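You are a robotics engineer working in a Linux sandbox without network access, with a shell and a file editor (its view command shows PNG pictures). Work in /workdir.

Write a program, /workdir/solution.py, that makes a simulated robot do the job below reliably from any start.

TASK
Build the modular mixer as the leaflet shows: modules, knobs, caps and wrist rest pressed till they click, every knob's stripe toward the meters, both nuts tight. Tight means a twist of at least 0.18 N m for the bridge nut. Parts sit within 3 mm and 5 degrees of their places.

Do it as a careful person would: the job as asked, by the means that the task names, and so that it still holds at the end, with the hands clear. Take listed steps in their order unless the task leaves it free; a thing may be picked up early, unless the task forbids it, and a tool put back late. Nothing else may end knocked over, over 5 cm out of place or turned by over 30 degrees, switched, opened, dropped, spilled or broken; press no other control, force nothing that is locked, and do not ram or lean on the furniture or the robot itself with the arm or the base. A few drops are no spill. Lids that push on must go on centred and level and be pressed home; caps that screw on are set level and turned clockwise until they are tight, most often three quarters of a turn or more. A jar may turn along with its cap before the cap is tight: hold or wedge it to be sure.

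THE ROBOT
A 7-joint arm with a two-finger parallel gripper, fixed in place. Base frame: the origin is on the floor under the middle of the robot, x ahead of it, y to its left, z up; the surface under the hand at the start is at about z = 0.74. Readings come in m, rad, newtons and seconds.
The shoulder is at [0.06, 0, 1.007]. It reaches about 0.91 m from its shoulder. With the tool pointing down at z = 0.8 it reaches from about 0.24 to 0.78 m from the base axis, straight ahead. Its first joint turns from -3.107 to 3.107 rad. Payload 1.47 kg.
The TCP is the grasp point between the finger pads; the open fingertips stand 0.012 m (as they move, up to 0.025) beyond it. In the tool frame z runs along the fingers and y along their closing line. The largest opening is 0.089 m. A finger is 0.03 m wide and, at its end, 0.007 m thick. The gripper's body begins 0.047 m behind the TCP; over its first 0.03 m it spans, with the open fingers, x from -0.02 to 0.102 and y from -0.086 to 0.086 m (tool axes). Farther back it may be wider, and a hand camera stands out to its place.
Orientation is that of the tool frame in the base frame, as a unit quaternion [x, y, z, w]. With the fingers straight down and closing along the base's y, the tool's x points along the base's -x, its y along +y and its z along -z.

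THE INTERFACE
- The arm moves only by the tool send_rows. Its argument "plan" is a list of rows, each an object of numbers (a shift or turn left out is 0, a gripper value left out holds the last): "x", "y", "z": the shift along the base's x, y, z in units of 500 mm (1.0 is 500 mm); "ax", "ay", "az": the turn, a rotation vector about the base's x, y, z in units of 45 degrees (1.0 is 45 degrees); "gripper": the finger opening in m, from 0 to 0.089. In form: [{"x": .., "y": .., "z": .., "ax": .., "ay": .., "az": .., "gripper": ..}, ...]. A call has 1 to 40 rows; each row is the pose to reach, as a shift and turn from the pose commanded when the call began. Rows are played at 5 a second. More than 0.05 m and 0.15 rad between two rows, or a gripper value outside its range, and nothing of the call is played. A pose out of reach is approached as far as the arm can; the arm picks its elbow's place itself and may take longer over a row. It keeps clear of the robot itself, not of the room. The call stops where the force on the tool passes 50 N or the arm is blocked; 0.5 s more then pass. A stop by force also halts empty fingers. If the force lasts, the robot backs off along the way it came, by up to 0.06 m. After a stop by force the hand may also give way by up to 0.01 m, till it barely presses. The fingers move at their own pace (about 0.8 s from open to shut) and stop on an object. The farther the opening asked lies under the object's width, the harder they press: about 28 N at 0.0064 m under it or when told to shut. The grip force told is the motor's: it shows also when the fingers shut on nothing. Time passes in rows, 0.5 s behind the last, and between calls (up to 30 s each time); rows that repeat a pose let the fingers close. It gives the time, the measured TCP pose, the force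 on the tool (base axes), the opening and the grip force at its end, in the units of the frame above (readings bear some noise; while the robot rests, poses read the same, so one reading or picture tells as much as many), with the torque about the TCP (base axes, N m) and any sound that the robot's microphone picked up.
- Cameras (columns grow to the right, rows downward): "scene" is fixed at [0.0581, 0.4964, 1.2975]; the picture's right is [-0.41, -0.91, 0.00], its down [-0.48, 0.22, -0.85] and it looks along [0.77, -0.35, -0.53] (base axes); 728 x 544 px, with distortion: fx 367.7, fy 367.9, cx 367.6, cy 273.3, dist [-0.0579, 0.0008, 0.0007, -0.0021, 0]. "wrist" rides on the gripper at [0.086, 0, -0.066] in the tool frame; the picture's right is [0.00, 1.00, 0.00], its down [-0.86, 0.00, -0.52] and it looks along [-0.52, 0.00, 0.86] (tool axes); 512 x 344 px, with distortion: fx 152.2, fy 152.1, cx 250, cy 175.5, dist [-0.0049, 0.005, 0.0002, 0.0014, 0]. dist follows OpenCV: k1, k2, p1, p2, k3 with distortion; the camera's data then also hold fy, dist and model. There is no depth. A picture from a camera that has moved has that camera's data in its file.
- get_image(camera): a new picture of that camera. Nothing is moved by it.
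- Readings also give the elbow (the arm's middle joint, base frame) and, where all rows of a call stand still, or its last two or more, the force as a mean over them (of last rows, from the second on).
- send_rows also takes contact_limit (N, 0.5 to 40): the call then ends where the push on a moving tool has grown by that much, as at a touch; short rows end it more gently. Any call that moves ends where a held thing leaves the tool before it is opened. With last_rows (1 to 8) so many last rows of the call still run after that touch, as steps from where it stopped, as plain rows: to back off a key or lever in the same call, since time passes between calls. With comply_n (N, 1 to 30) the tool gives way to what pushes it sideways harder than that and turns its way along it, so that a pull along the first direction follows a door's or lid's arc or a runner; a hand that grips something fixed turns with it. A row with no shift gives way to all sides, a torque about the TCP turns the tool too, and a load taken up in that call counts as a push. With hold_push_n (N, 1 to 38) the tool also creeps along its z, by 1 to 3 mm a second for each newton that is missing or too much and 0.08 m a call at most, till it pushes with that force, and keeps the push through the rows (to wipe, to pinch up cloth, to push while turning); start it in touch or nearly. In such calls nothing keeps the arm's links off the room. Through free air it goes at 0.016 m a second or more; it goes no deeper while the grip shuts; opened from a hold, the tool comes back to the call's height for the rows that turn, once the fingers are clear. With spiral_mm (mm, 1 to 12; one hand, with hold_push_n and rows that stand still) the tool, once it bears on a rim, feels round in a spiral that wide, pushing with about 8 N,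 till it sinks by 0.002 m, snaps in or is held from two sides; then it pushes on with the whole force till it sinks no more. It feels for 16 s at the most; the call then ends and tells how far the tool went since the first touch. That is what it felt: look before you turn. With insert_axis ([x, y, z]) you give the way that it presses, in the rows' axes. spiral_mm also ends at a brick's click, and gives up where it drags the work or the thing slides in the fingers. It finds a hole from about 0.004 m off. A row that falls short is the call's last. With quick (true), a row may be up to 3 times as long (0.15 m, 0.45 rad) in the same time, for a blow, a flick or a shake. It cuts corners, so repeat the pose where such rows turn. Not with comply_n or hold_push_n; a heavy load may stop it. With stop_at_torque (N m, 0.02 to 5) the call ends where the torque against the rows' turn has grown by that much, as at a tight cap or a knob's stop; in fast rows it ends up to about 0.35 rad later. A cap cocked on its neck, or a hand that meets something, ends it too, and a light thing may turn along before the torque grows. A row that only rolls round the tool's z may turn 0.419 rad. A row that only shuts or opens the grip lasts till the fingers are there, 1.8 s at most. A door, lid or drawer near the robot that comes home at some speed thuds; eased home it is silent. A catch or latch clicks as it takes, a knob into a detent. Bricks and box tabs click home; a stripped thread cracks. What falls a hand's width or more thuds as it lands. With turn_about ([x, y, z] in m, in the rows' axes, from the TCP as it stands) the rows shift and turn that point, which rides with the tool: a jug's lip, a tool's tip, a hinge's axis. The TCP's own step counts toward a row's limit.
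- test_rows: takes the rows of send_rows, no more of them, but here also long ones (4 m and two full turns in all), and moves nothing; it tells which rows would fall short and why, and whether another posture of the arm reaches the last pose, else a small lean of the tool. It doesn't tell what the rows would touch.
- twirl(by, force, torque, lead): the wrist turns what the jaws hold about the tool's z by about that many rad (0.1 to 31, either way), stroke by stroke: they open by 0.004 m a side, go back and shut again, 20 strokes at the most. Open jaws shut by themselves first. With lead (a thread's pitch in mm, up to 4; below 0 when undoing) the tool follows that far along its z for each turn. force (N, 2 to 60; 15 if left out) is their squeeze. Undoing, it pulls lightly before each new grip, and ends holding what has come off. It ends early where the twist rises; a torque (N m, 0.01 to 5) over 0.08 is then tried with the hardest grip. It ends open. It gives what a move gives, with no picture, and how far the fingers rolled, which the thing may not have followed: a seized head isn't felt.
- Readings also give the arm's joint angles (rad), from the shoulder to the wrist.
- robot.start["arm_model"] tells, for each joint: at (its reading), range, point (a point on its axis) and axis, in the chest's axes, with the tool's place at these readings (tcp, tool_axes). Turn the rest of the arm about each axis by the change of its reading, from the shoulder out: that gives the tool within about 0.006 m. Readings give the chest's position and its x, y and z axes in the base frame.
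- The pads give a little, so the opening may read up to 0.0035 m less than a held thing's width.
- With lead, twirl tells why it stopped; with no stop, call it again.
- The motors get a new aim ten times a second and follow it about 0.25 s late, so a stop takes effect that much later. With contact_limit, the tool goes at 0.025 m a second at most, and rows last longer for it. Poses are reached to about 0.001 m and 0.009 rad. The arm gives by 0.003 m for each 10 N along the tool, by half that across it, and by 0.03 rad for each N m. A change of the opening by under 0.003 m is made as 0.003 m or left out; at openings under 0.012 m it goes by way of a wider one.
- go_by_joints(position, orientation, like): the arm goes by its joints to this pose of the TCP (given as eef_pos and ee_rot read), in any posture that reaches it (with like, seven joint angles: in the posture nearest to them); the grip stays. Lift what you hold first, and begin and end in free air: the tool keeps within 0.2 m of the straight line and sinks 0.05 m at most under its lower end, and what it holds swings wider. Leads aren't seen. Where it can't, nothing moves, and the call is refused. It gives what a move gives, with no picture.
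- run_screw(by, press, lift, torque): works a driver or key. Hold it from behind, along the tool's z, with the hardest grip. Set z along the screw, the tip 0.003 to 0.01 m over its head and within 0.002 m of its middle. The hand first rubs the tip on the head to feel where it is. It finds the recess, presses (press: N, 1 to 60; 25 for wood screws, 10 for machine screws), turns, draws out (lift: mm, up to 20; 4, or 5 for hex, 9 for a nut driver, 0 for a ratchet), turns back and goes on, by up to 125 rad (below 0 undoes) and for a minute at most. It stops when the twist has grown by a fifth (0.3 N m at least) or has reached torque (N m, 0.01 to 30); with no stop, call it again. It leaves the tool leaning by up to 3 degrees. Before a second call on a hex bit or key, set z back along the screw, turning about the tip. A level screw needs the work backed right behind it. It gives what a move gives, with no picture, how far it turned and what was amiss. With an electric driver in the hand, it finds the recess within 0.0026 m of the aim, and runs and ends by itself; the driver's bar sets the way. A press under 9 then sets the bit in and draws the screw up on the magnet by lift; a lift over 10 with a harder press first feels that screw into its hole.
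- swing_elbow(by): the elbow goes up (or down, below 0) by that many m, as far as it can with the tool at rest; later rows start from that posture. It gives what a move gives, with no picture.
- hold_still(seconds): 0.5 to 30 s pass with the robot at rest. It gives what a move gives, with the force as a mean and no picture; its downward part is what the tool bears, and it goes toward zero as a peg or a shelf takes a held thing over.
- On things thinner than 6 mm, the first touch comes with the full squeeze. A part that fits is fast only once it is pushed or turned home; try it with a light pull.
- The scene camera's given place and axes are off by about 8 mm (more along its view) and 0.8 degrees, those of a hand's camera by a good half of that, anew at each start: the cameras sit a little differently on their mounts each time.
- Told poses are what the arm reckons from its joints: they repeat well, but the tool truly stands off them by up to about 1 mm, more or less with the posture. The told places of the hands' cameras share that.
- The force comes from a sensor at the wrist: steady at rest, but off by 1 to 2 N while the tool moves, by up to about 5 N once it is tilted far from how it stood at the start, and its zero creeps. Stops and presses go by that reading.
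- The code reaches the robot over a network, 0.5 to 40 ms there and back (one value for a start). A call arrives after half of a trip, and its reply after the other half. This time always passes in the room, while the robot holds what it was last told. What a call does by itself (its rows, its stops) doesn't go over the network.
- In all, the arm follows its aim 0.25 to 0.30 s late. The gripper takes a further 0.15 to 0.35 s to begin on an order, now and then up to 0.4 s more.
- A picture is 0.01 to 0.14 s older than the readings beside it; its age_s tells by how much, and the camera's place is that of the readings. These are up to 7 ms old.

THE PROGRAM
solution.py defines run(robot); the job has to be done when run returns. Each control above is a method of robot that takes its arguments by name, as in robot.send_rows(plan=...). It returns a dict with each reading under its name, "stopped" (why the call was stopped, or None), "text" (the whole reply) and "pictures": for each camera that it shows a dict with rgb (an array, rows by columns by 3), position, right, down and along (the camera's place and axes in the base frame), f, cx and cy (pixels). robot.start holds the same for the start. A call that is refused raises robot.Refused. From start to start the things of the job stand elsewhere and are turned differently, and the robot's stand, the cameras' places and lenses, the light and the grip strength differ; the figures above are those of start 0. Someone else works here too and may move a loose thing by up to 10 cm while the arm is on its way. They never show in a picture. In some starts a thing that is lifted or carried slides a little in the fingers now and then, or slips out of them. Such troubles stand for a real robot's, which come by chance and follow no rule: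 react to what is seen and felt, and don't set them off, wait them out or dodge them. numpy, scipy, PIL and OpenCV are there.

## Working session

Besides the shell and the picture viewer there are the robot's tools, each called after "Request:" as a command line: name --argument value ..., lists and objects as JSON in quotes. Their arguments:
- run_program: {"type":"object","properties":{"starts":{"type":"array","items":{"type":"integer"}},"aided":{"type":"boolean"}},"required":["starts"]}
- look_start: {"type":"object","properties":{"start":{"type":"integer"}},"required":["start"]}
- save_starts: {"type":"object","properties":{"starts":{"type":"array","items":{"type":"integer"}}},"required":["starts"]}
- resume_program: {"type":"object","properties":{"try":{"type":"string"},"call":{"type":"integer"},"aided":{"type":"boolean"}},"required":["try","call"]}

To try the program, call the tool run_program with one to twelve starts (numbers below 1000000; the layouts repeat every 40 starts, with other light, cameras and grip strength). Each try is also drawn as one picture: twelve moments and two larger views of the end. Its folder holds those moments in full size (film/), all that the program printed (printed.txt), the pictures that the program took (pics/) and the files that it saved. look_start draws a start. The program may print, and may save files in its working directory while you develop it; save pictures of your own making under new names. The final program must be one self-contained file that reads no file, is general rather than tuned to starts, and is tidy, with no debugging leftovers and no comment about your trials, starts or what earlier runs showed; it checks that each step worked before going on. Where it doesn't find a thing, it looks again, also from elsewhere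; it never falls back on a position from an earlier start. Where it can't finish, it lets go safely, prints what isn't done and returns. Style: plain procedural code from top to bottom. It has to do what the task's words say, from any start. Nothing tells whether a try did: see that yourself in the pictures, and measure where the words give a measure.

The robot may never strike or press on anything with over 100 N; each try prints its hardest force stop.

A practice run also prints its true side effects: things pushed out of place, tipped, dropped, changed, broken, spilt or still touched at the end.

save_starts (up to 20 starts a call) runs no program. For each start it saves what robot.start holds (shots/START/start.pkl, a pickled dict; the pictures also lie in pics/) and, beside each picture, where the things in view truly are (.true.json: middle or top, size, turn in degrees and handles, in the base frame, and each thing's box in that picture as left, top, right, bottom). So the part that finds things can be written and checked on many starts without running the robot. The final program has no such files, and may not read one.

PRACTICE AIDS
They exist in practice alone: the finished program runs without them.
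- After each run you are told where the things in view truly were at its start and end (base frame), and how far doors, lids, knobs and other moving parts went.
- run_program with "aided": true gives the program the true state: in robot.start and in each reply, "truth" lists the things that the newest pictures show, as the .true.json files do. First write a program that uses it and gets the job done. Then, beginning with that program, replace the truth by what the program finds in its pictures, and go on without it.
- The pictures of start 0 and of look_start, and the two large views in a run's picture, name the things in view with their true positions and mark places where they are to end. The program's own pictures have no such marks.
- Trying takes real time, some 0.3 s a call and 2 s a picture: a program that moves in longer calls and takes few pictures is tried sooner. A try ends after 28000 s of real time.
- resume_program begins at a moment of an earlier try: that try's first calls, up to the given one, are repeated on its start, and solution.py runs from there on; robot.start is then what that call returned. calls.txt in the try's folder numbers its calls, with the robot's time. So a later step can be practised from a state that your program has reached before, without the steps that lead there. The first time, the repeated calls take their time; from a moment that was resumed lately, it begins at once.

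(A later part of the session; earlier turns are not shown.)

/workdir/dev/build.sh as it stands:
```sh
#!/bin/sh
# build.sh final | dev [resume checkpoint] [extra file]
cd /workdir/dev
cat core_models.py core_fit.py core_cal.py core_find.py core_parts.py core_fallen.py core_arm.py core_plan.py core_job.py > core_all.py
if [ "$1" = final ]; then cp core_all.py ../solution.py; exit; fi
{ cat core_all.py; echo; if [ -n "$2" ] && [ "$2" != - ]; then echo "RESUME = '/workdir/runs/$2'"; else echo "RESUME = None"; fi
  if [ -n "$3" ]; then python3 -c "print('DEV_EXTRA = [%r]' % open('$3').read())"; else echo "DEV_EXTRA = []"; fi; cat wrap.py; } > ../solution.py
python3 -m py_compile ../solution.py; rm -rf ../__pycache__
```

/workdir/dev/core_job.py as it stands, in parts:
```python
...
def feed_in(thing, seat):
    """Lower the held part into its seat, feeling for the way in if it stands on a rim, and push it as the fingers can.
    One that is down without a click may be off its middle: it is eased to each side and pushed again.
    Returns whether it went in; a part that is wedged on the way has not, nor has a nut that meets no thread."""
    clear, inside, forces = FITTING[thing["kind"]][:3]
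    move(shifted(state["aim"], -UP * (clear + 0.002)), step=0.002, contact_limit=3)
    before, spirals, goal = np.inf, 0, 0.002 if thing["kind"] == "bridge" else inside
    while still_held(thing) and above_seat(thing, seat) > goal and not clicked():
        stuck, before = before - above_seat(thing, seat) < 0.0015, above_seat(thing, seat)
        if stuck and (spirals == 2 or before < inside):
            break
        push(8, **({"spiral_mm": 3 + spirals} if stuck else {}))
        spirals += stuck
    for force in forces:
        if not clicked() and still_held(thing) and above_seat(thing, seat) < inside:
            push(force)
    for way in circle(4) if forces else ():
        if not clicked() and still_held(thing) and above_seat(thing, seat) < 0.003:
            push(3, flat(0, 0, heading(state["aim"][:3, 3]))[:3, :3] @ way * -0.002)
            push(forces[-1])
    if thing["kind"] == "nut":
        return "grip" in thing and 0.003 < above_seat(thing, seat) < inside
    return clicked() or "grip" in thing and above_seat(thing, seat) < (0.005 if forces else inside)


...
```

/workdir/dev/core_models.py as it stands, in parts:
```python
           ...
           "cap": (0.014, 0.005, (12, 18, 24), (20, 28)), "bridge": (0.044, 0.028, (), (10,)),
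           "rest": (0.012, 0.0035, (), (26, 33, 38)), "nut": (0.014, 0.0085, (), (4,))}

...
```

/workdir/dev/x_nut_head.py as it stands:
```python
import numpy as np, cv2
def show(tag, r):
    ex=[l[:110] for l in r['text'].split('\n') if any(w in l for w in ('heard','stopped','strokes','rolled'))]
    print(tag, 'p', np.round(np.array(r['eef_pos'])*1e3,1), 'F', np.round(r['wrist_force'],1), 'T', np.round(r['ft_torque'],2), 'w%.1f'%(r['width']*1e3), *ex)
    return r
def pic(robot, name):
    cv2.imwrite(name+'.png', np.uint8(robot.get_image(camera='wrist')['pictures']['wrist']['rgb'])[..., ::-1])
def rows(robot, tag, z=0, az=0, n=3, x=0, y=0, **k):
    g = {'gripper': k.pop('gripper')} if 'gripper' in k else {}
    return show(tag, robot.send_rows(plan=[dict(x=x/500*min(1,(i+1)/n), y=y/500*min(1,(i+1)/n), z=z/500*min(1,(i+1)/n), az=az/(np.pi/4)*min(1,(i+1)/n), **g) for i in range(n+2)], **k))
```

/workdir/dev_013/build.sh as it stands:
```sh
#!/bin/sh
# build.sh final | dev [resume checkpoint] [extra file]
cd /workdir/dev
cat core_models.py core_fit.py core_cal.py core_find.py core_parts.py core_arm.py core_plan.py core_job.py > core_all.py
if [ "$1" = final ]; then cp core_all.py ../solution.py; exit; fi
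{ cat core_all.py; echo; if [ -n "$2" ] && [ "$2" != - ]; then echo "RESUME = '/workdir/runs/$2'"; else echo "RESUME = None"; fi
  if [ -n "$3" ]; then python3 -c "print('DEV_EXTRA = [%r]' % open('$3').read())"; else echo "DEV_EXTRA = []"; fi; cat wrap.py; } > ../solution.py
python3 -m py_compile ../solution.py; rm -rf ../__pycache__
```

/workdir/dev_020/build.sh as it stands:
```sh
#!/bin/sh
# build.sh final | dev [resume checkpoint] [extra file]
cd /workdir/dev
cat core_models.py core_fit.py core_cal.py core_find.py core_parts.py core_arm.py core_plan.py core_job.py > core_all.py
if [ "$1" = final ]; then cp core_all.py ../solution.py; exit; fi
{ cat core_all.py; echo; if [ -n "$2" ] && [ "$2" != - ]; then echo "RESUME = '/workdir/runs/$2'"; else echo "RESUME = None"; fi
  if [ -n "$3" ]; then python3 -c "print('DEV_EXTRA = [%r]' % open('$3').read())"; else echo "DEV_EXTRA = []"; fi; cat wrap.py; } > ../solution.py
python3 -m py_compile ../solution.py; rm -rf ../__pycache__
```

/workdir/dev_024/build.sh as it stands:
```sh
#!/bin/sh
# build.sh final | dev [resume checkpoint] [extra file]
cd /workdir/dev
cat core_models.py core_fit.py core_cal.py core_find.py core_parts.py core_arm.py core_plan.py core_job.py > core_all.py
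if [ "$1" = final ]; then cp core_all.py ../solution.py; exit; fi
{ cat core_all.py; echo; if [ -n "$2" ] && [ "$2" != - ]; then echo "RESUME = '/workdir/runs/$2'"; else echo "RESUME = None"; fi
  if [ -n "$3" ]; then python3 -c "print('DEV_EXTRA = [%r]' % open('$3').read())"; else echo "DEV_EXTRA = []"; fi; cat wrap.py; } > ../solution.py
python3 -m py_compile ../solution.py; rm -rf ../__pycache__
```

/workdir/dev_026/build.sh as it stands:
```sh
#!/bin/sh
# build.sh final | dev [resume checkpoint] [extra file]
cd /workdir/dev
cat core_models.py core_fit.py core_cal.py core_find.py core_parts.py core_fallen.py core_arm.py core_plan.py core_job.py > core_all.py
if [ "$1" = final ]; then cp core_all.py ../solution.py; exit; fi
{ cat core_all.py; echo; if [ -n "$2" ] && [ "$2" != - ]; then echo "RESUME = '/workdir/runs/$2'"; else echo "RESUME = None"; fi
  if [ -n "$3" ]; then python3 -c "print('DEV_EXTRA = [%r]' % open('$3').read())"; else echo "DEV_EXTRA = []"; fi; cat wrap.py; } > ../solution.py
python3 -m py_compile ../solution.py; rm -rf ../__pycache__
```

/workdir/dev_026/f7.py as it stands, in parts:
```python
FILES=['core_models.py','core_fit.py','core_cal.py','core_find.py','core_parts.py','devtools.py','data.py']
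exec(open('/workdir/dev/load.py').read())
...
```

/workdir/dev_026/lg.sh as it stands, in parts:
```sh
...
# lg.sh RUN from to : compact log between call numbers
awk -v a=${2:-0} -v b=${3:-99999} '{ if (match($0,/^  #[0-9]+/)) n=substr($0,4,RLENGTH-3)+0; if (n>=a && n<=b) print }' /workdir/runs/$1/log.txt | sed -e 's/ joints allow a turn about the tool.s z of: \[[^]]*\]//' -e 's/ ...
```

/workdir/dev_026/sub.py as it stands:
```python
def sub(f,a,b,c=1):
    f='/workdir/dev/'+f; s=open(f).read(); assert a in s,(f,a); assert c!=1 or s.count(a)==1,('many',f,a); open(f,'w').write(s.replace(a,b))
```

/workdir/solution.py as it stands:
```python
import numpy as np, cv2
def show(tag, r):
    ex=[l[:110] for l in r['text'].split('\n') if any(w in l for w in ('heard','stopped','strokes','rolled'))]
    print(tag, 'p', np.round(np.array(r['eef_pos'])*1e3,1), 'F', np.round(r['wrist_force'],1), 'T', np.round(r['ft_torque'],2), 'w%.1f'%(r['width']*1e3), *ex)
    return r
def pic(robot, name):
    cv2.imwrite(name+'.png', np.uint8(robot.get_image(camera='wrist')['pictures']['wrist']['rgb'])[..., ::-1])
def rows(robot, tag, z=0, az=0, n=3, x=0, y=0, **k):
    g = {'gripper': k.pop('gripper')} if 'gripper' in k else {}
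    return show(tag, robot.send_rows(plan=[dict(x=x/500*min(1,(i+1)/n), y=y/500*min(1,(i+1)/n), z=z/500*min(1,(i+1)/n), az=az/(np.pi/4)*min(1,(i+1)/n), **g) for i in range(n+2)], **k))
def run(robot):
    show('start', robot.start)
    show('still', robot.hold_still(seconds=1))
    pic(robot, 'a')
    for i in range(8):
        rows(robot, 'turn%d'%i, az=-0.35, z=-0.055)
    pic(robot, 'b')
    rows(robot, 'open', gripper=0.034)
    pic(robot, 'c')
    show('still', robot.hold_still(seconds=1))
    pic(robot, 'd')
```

Request:
resume_program --try "027_start235" --call 455 --aided true

```text
start 235: the program ran to its end; ended at 984 s after 15 calls; force stops 0; side effects: none; picture: runs/028_start235/film.png
truly, at the start (base frame, m): mixer frame middle [0.371, 0.447, 0.783], turned -45.0 degrees; meter bridge middle [0.634, 0.324, 0.755], turned -49.0 degrees; microphone module middle [0.12, 0.665, 0.768], turned -45.0 degrees; guitar module middle [0.218, 0.563, 0.768], turned -43.0 degrees; line module middle [0.035, 0.793, 0.761], turned -82.0 degrees; master module middle [0.161, 0.61, 0.768], turned -44.0 degrees; push-on knob middle [0.437, 0.176, 0.749], turned -174.0 degrees; push-on knob middle [0.607, 0.055, 0.749], turned -129.0 degrees; push-on knob middle [0.678, 0.147, 0.749], turned -74.0 degrees; push-on knob middle [0.556, 0.29, 0.749], turned -177.0 degrees; push-on knob middle [0.462, 0.128, 0.749], turned 14.0 degrees; push-on knob middle [0.464, 0.276, 0.749], turned -80.0 degrees; push-on knob middle [0.518, 0.032, 0.749], turned -53.0 degrees; push-on knob middle [0.434, 0.238, 0.749], turned 136.0 degrees; fader cap middle [0.465, 0.042, 0.748], turned -63.0 degrees; fader cap middle [0.76, 0.246, 0.748], turned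 180.0 degrees
truly, at the end (base frame, m): mixer frame middle [0.372, 0.447, 0.783], turned -45.0 degrees; meter bridge middle [0.444, 0.52, 0.8], turned -45.0 degrees; microphone module middle [0.323, 0.491, 0.776], turned -45.0 degrees; guitar module middle [0.354, 0.46, 0.776], turned -45.0 degrees; line module middle [0.385, 0.429, 0.776], turned -45.0 degrees; master module middle [0.417, 0.399, 0.776], turned -44.0 degrees; push-on knob middle [0.398, 0.504, 0.795], turned -44.0 degrees; push-on knob middle [0.429, 0.473, 0.795], turned -44.0 degrees; push-on knob middle [0.46, 0.443, 0.795], turned -44.0 degrees; push-on knob middle [0.366, 0.535, 0.795], turned -44.0 degrees; push-on knob middle [0.436, 0.418, 0.795], turned -45.0 degrees; push-on knob middle [0.343, 0.511, 0.795], turned -45.0 degrees; push-on knob middle [0.405, 0.449, 0.795], turned -45.0 degrees; push-on knob middle [0.374, 0.48, 0.795], turned -45.0 degrees; fader cap middle [0.313, 0.419, 0.793], turned -45.0 degrees; fader cap middle [0.282, 0.45, 0.793], turned 135.0 degrees
start p [384.6 584.7 853.7] F [-0.2  0.8 -1.7] T [ 0.11 -0.01  0.  ] w25.2 stopped in row 5: the force on the tool changed by as much as was asked; the commanded pose now lies on the ro
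still p [384.4 584.3 856.3] F [ 0.3  2.4 -1.2] T [ 0.11 -0.05  0.  ] w25.2
turn0 p [385.1 583.8 857. ] F [-0.5  0.4 -0.1] T [ 0.02 -0.05  0.01] w25.2
turn1 p [384.6 584.2 856.6] F [-0.4  0.6 -0.3] T [ 0.04 -0.02  0.01] w25.2
turn2 p [384.8 584.5 855.9] F [-0.2  0.1 -0.7] T [ 0.01 -0.04  0.01] w25.2
turn3 p [385.  584.3 856.1] F [-0.2  0.1 -0.9] T [-0.01 -0.03  0.  ] w25.2
turn4 p [385.2 584.4 855.6] F [-0.8  0.6 -1. ] T [ 0.03 -0.02  0.01] w25.2
turn5 p [385.  584.4 856.3] F [-0.6  0.5 -0.5] T [0.02 0.   0.01] w25.2
turn6 p [384.9 584.1 856. ] F [-0.3  0.1 -0.7] T [ 0.01 -0.04  0.01] w25.2
turn7 p [384.8 584.2 856. ] F [-0.3  0.  -0.7] T [ 0.01 -0.04  0.01] w25.2
open p [384.8 584.2 855.9] F [-0.2  0.  -0.2] T [ 0.01 -0.03  0.01] w34.4
still p [384.8 584.2 855.9] F [-0.3  0.1 -0.2] T [-0.01 -0.04  0.01] w34.4
```

```bash
cd /workdir; cat runs/028_start235/printed.txt | head -3 | cut -c1-400; ls runs/028_start235; grep -a 'now lies' runs/027_start235/log.txt | tail -3 | sed 's/.*stopped/stopped/'; python3 - <<'E'
import cv2,numpy as np
ims=[cv2.imread('/workdir/runs/028_start235/%s.png'%n) for n in 'abcd']
cv2.imwrite('/workdir/v/t.png',np.hstack([cv2.resize(i[90:230,180:320],None,fx=3,fy=3,interpolation=cv2.INTER_CUBIC) for i in ims]))
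E
```

```text
start p [384.6 584.7 853.7] F [-0.2  0.8 -1.7] T [ 0.11 -0.01  0.  ] w25.2 stopped in row 5: the force on the tool changed by as much as was asked; the commanded pose now lies on the ro
still p [384.4 584.3 856.3] F [ 0.3  2.4 -1.2] T [ 0.11 -0.05  0.  ] w25.2
turn0 p [385.1 583.8 857. ] F [-0.5  0.4 -0.1] T [ 0.02 -0.05  0.01] w25.2
a.png
b.png
c.png
calls.txt
d.png
film
film.png
pics
printed.txt
solution.py
stopped in row 5: TOUCH; the commanded pose now lies on the row's line, as far along as the tool got
stopped in row 6: TOUCH; the commanded pose now lies on the row's line, as far along as the tool got
stopped in row 7: TOUCH; the commanded pose now lies on the row's line, as far along as the tool got
```

View /workdir/v/t.png

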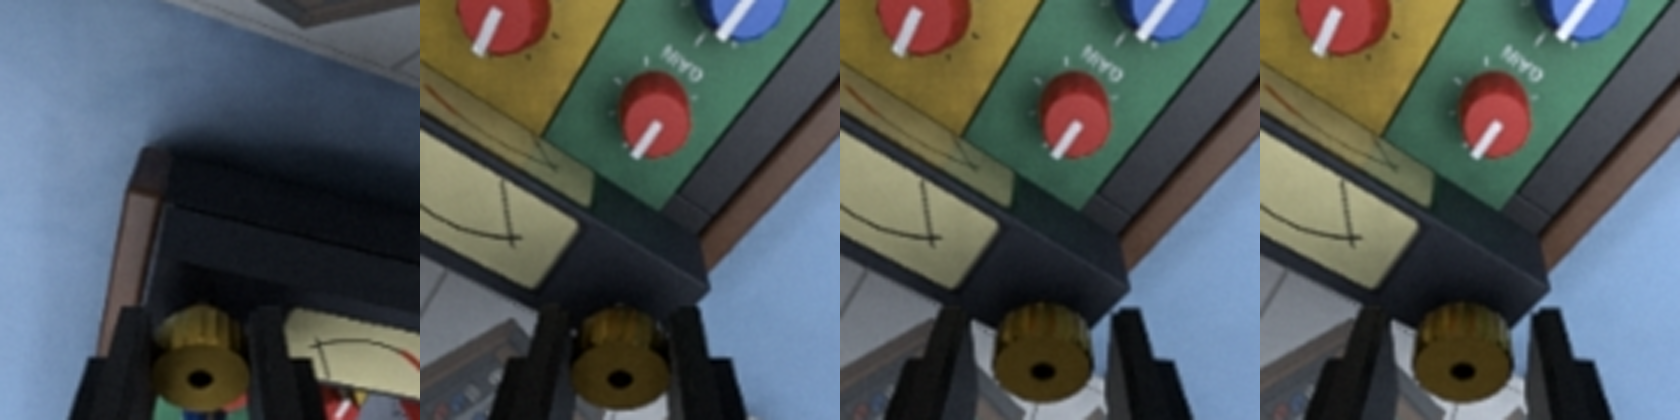

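```bash
cd /workdir; for r in 018_start141 018_start147; do n=$(grep -a -n 'shut on nothing' runs/$r/log.txt | head -1 | cut -d: -f1); sed -n "$((n-9)),$((n+7))p" runs/$r/log.txt | sed -e 's/ joints allow a turn about the tool.s z of: \[[^]]*\]//' -e 's/; the commanded pose now lies.*//' | cut -c1-260; echo; done
```

```text
grip @499 nut20.gold 0.41 change (1.2 -0.5 -0.0|-0.1 0.3 0.3) 
  #500 2 t1191 p[595.3 82.7 858.1] F[-0.1 1.1 0.0] Tz0.00 w25.0 g28 j7 0.04 j3 0.1
  #501 2 t1192 p[595.4 82.9 857.9] F[-0.3 1.1 -0.6] Tz0.00 w25.0 g28 j7 0.04 j3 0.1
  #502 2 t1193 p[595.3 81.7 857.9] F[0.4 1.4 -0.1] Tz0.00 w25.0 g28 j7 0.04 j3 0.1
  #503 2 t1194 p[595.3 82.5 857.7] F[0.1 1.5 -0.2] Tz0.01 w25.0 g28 j7 0.04 j3 0.1
lined True (0.2 0.2 13.5|-0.0 -0.3 0.1)
  #504 10{'contact_limit': 3} t1195 p[595.8 82.9 850.4] F[0.3 1.4 0.8] Tz0.01 w25.0 g27 j7 0.04 j3 0.1 stopped in row 7: TOUCH
      above 6.2
FEED nut20.gold True
  #505 twirl{'by': 20, 'force': 15, 'torque': 0.28, 'lead': 1.0} t1217 p[595.6 84.3 846.3] F[0.2 2.4 0.3] Tz0.02 w5.8 g27 j7 0.15 j3 -0.1 heard: thud fingers rolled: 3.316 strokes: 2 stopped: the grip shut on nothing
  #506 2 t1218 p[595.8 84.3 877.0] F[0.1 1.6 0.4] Tz0.00 w0.0 g23 j7 0.16 j3 -0.1 stopped in row 2: the held thing left the tool; 
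  #507 2 t1219 p[595.8 84.3 876.8] F[0.2 0.9 0.3] Tz-0.01 w0.0 g22 j7 0.16 j3 -0.1
  #508 2 t1220 p[593.4 82.2 877.0] F[-0.1 1.4 0.2] Tz0.01 w0.0 g23 j7 0.15 j3 -0.1
  #509 7{'contact_limit': 3} t1222 p[593.8 82.0 854.4] F[0.1 1.6 0.3] Tz0.01 w0.0 g23 j7 0.15 j3 -0.1
  #510 6{'hold_push_n': 4} t1224 p[594.1 82.2 849.8] F[-1.4 0.9 4.2] Tz0.01 w0.0 g23 j7 0.15 j3 -0.1
  #511 2 t1225 p[593.6 82.4 877.8] F[-0.2 1.5 0.2] Tz0.01 w0.0 g22 j7 0.16 j3 -0.1
tamp nut20.gold -6.2

grip @521 nut20.gold 0.39 change (-2.5 0.4 -0.1|-0.0 -2.6 0.1) 
  #522 2 t1234 p[687.6 90.1 857.6] F[-0.1 0.5 -1.3] Tz0.01 w24.8 g28 j7 -0.10 j3 0.1
  #523 2 t1235 p[687.8 90.3 857.9] F[0.0 0.7 -1.3] Tz0.01 w24.8 g28 j7 -0.10 j3 0.1
  #524 2 t1236 p[686.4 90.2 857.7] F[0.2 0.7 -1.3] Tz0.00 w24.8 g27 j7 -0.10 j3 0.1
  #525 2 t1237 p[686.5 89.2 857.3] F[0.0 0.7 -1.2] Tz0.01 w24.8 g27 j7 -0.11 j3 0.1
lined True (-0.3 0.0 12.2|0.1 -0.4 0.3)
  #526 10{'contact_limit': 3} t1239 p[686.7 89.3 850.1] F[0.2 0.8 -0.3] Tz0.01 w24.8 g28 j7 -0.11 j3 0.1 stopped in row 6: TOUCH
      above 5.0
FEED nut20.gold True
  #527 twirl{'by': 20, 'force': 15, 'torque': 0.28, 'lead': 1.0} t1260 p[686.8 88.5 846.6] F[0.8 0.3 -0.6] Tz-0.01 w5.3 g27 j7 -0.11 j3 0.1 heard: thud fingers rolled: 3.142 strokes: 2 stopped: the grip shut on nothing
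  #528 2 t1261 p[686.6 89.2 876.9] F[0.1 0.6 -0.8] Tz0.01 w0.0 g23 j7 -0.12 j3 0.1 stopped in row 2: the held thing left the tool; 
  #529 2 t1262 p[686.6 89.2 876.9] F[0.3 0.7 -0.6] Tz0.01 w0.0 g23 j7 -0.12 j3 0.1
  #530 2 t1263 p[684.9 89.0 876.8] F[0.2 0.5 -0.6] Tz0.01 w0.0 g23 j7 -0.12 j3 0.1
  #531 7{'contact_limit': 3} t1265 p[685.7 88.9 854.0] F[0.2 0.8 -0.4] Tz0.01 w0.0 g23 j7 -0.11 j3 0.1
  #532 6{'hold_push_n': 4} t1267 p[685.9 88.7 849.7] F[-1.8 0.6 4.1] Tz0.01 w0.0 g22 j7 -0.11 j3 0.1
  #533 2 t1268 p[685.6 88.8 877.0] F[0.1 0.8 -0.8] Tz0.01 w0.0 g23 j7 -0.12 j3 0.1
tamp nut20.gold -6.1
```

View /workdir/runs/027_start225/film.png

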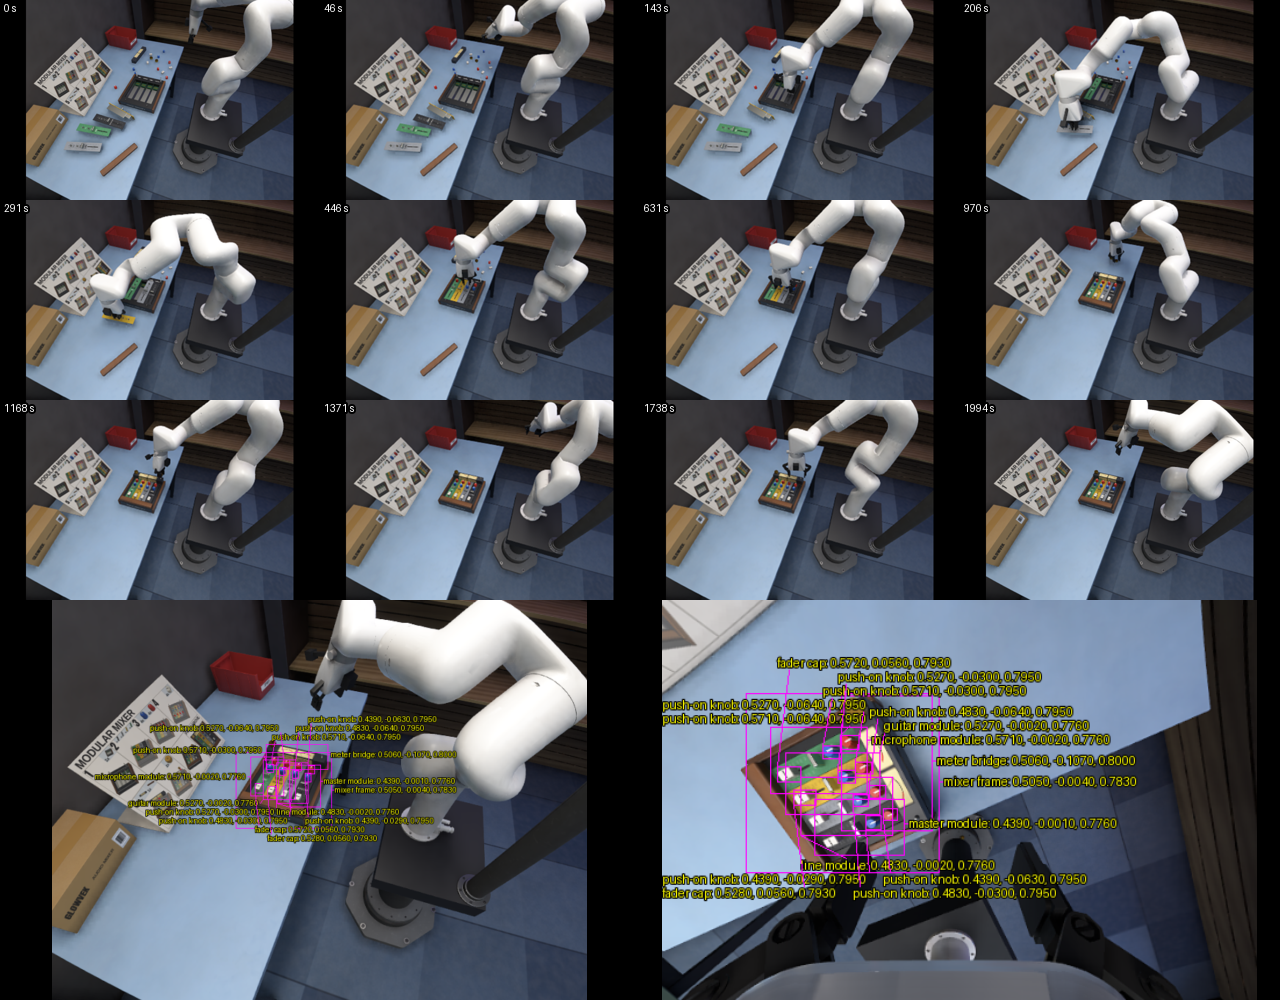

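```bash
cd /workdir/dev; cat > /tmp/e.py <<'E'
exec(open('/workdir/dev/sub.py').read())
sub('core_job.py','''0.002 if thing["kind"] == "bridge" else inside''','''0.002 if thing["kind"] in ("bridge", "nut") else inside''')
sub('core_models.py','''"nut": (0.014, 0.0085, (), (4,))''','''"nut": (0.014, 0.0085, (4,), (4,))''')
E
python3 /tmp/e.py; ls ../runs/027_start235/ck04* ../runs/027_start225/ck04*; grep -n "def feed_in" -A24 core_job.py
```

```text
../runs/027_start225/ck0414.z
../runs/027_start225/ck0442.z
../runs/027_start225/ck0466.z
../runs/027_start225/ck0488.z
../runs/027_start225/ck0494.z
../runs/027_start235/ck0414.z
../runs/027_start235/ck0440.z
../runs/027_start235/ck0462.z
../runs/027_start235/ck0468.z
../runs/027_start235/ck0482.z
318:def feed_in(thing, seat):
319-    """Lower the held part into its seat, feeling for the way in if it stands on a rim, and push it as the fingers can.
320-    One that is down without a click may be off its middle: it is eased to each side and pushed again.
321-    Returns whether it went in; a part that is wedged on the way has not, nor has a nut that meets no thread."""
322-    clear, inside, forces = FITTING[thing["kind"]][:3]
323-    move(shifted(state["aim"], -UP * (clear + 0.002)), step=0.002, contact_limit=3)
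324-    before, spirals, goal = np.inf, 0, 0.002 if thing["kind"] in ("bridge", "nut") else inside
325-    while still_held(thing) and above_seat(thing, seat) > goal and not clicked():
326-        stuck, before = before - above_seat(thing, seat) < 0.0015, above_seat(thing, seat)
327-        if stuck and (spirals == 2 or before < inside):
328-            break
329-        push(8, **({"spiral_mm": 3 + spirals} if stuck else {}))
330-        spirals += stuck
331-    for force in forces:
332-        if not clicked() and still_held(thing) and above_seat(thing, seat) < inside:
333-            push(force)
334-    for way in circle(4) if forces else ():
335-        if not clicked() and still_held(thing) and above_seat(thing, seat) < 0.003:
336-            push(3, flat(0, 0, heading(state["aim"][:3, 3]))[:3, :3] @ way * -0.002)
337-            push(forces[-1])
338-    if thing["kind"] == "nut":
339-        return "grip" in thing and 0.003 < above_seat(thing, seat) < inside
340-    return clicked() or "grip" in thing and above_seat(thing, seat) < (0.005 if forces else inside)
341-
342-
```

```bash
cd /workdir; cat dev/x_nut_head.py - > solution.py <<'E'
def run(robot):
    for f in (8, 8, 4):
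        show('push', robot.send_rows(plan=[{}]*6, hold_push_n=f, insert_axis=[0,0,-1]))
    for i in range(4):
        r = show('twirl', robot.twirl(by=20, force=15, torque=0.28, lead=1.0))
        if r['stopped']: break
    rows(robot, 'up', z=30)
    pic(robot, 'a')
E
```

```text
(no output)
```

Request:
resume_program --try "027_start235" --call 455 --aided true

```text
start 235: the program ran to its end; ended at 1136 s after 8 calls; force stops 0; side effects: none; picture: runs/029_start235/film.png
truly, at the start (base frame, m): mixer frame middle [0.371, 0.447, 0.783], turned -45.0 degrees; meter bridge middle [0.634, 0.324, 0.755], turned -49.0 degrees; microphone module middle [0.12, 0.665, 0.768], turned -45.0 degrees; guitar module middle [0.218, 0.563, 0.768], turned -43.0 degrees; line module middle [0.035, 0.793, 0.761], turned -82.0 degrees; master module middle [0.161, 0.61, 0.768], turned -44.0 degrees; push-on knob middle [0.437, 0.176, 0.749], turned -174.0 degrees; push-on knob middle [0.607, 0.055, 0.749], turned -129.0 degrees; push-on knob middle [0.678, 0.147, 0.749], turned -74.0 degrees; push-on knob middle [0.556, 0.29, 0.749], turned -177.0 degrees; push-on knob middle [0.462, 0.128, 0.749], turned 14.0 degrees; push-on knob middle [0.464, 0.276, 0.749], turned -80.0 degrees; push-on knob middle [0.518, 0.032, 0.749], turned -53.0 degrees; push-on knob middle [0.434, 0.238, 0.749], turned 136.0 degrees; fader cap middle [0.465, 0.042, 0.748], turned -63.0 degrees; fader cap middle [0.76, 0.246, 0.748], turned 180.0 degrees
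truly, at the end (base frame, m): mixer frame middle [0.371, 0.447, 0.783], turned -45.0 degrees; meter bridge middle [0.444, 0.52, 0.8], turned -45.0 degrees; microphone module middle [0.323, 0.491, 0.776], turned -45.0 degrees; guitar module middle [0.354, 0.46, 0.776], turned -45.0 degrees; line module middle [0.385, 0.429, 0.776], turned -45.0 degrees; master module middle [0.417, 0.399, 0.776], turned -44.0 degrees; push-on knob middle [0.398, 0.504, 0.795], turned -44.0 degrees; push-on knob middle [0.429, 0.473, 0.795], turned -44.0 degrees; push-on knob middle [0.46, 0.443, 0.795], turned -44.0 degrees; push-on knob middle [0.366, 0.535, 0.795], turned -44.0 degrees; push-on knob middle [0.436, 0.419, 0.795], turned -45.0 degrees; push-on knob middle [0.343, 0.511, 0.795], turned -45.0 degrees; push-on knob middle [0.405, 0.449, 0.795], turned -45.0 degrees; push-on knob middle [0.374, 0.48, 0.795], turned -45.0 degrees; fader cap middle [0.313, 0.419, 0.793], turned -45.0 degrees; fader cap middle [0.282, 0.45, 0.793], turned 135.0 degrees
push p [384.8 584.7 853.2] F [-1.8 -0.4  7.3] T [-0.02  0.07  0.  ] w25.2
push p [384.9 584.8 853.2] F [-1.8 -0.4  7.2] T [-0.03  0.06  0.  ] w25.2
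push p [384.9 584.7 853.2] F [-0.9  1.4  3.2] T [0.04 0.03 0.  ] w25.2
twirl p [384.2 585.5 850.5] F [-0.3 -0.1 -0.1] T [ 0.   -0.05  0.01] w38.4 fingers rolled: 18.5 strokes: 7
twirl p [384.5 585.2 847.9] F [-0.3  0.  -0.1] T [ 0.01 -0.03  0.01] w38.4 fingers rolled: 15.708 strokes: 6
twirl p [384.7 585.5 847.3] F [-0.5  0.1 -0.1] T [ 0.   -0.07  0.01] w38.4 fingers rolled: 4.049 strokes: 4 stopped: the twist at the wrist rose to the torque asked for
up p [384.6 585.5 877.2] F [-0.3  0.1  0. ] T [-0.01 -0.05  0.  ] w38.4
```

```bash
cd /workdir; grep -a -h 'left the tool\|^LOSE' runs/027_start2{26,27,32,34}/log.txt | sed -e 's/ J[-0-9.,]*//' | cut -c1-170; sh dev/build.sh dev
```

```text
LOSE cap15.white (407.6 -158.5 740.0|33.0 -0.0 0.0) call 197 by ['inspect', 'confirm', 'notice']
  #477 22 t991 p[655.2 -170.3 845.1] F[-0.5 -0.1 0.1] Tz-0.01 w0.0 g23 j7 -0.08 j3 -0.5 joints allow a turn about the tool's z of: [3.491, -3.491] stopped in row 15: the 
LOSE nut20.gold (654.9 -171.2 865.6|22.0 -0.3 -0.0) call 478 by ['advance', 'mount', 'line_up', 'still_held']
LOSE knob11.blue (312.0 -382.0 740.0|132.4 -0.2 -0.3) call 274 by ['build', 'advance', 'pick', 'still_held']
  #417 22 t882 p[545.8 -188.4 856.8] F[0.2 0.2 -0.3] Tz-0.01 w0.0 g22 j7 1.22 j3 0.0 joints allow a turn about the tool's z of: [1.92, -4.887] stopped in row 5: the held 
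LOSE bridge17.None (545.4 -188.7 870.5|-91.0 -0.1 -0.2) call 418 by ['advance', 'mount', 'line_up', 'still_held']
  #513 11 t1244 p[621.0 -166.6 782.6] F[-0.2 -0.2 0.1] Tz-0.03 w0.0 g22 j7 0.89 j3 -0.4 joints allow a turn about the tool's z of: [2.443, -4.712] stopped in row 7: the h
LOSE nut20.gold (620.6 -163.2 803.0|0.3 -0.3 -0.1) call 514 by ['build', 'advance', 'put_down', 'still_held']
  #60 40 t158 p[612.1 259.7 850.4] F[-0.6 0.6 0.2] Tz0.04 w0.0 g22 j7 1.40 j3 -0.9 joints allow a turn about the tool's z of: [1.92, -4.887] stopped in row 10: the held t
LOSE module2.None (641.7 202.0 873.6|-0.6 -74.2 -60.6) call 61 by ['build', 'advance', 'put_down', 'still_held']
```

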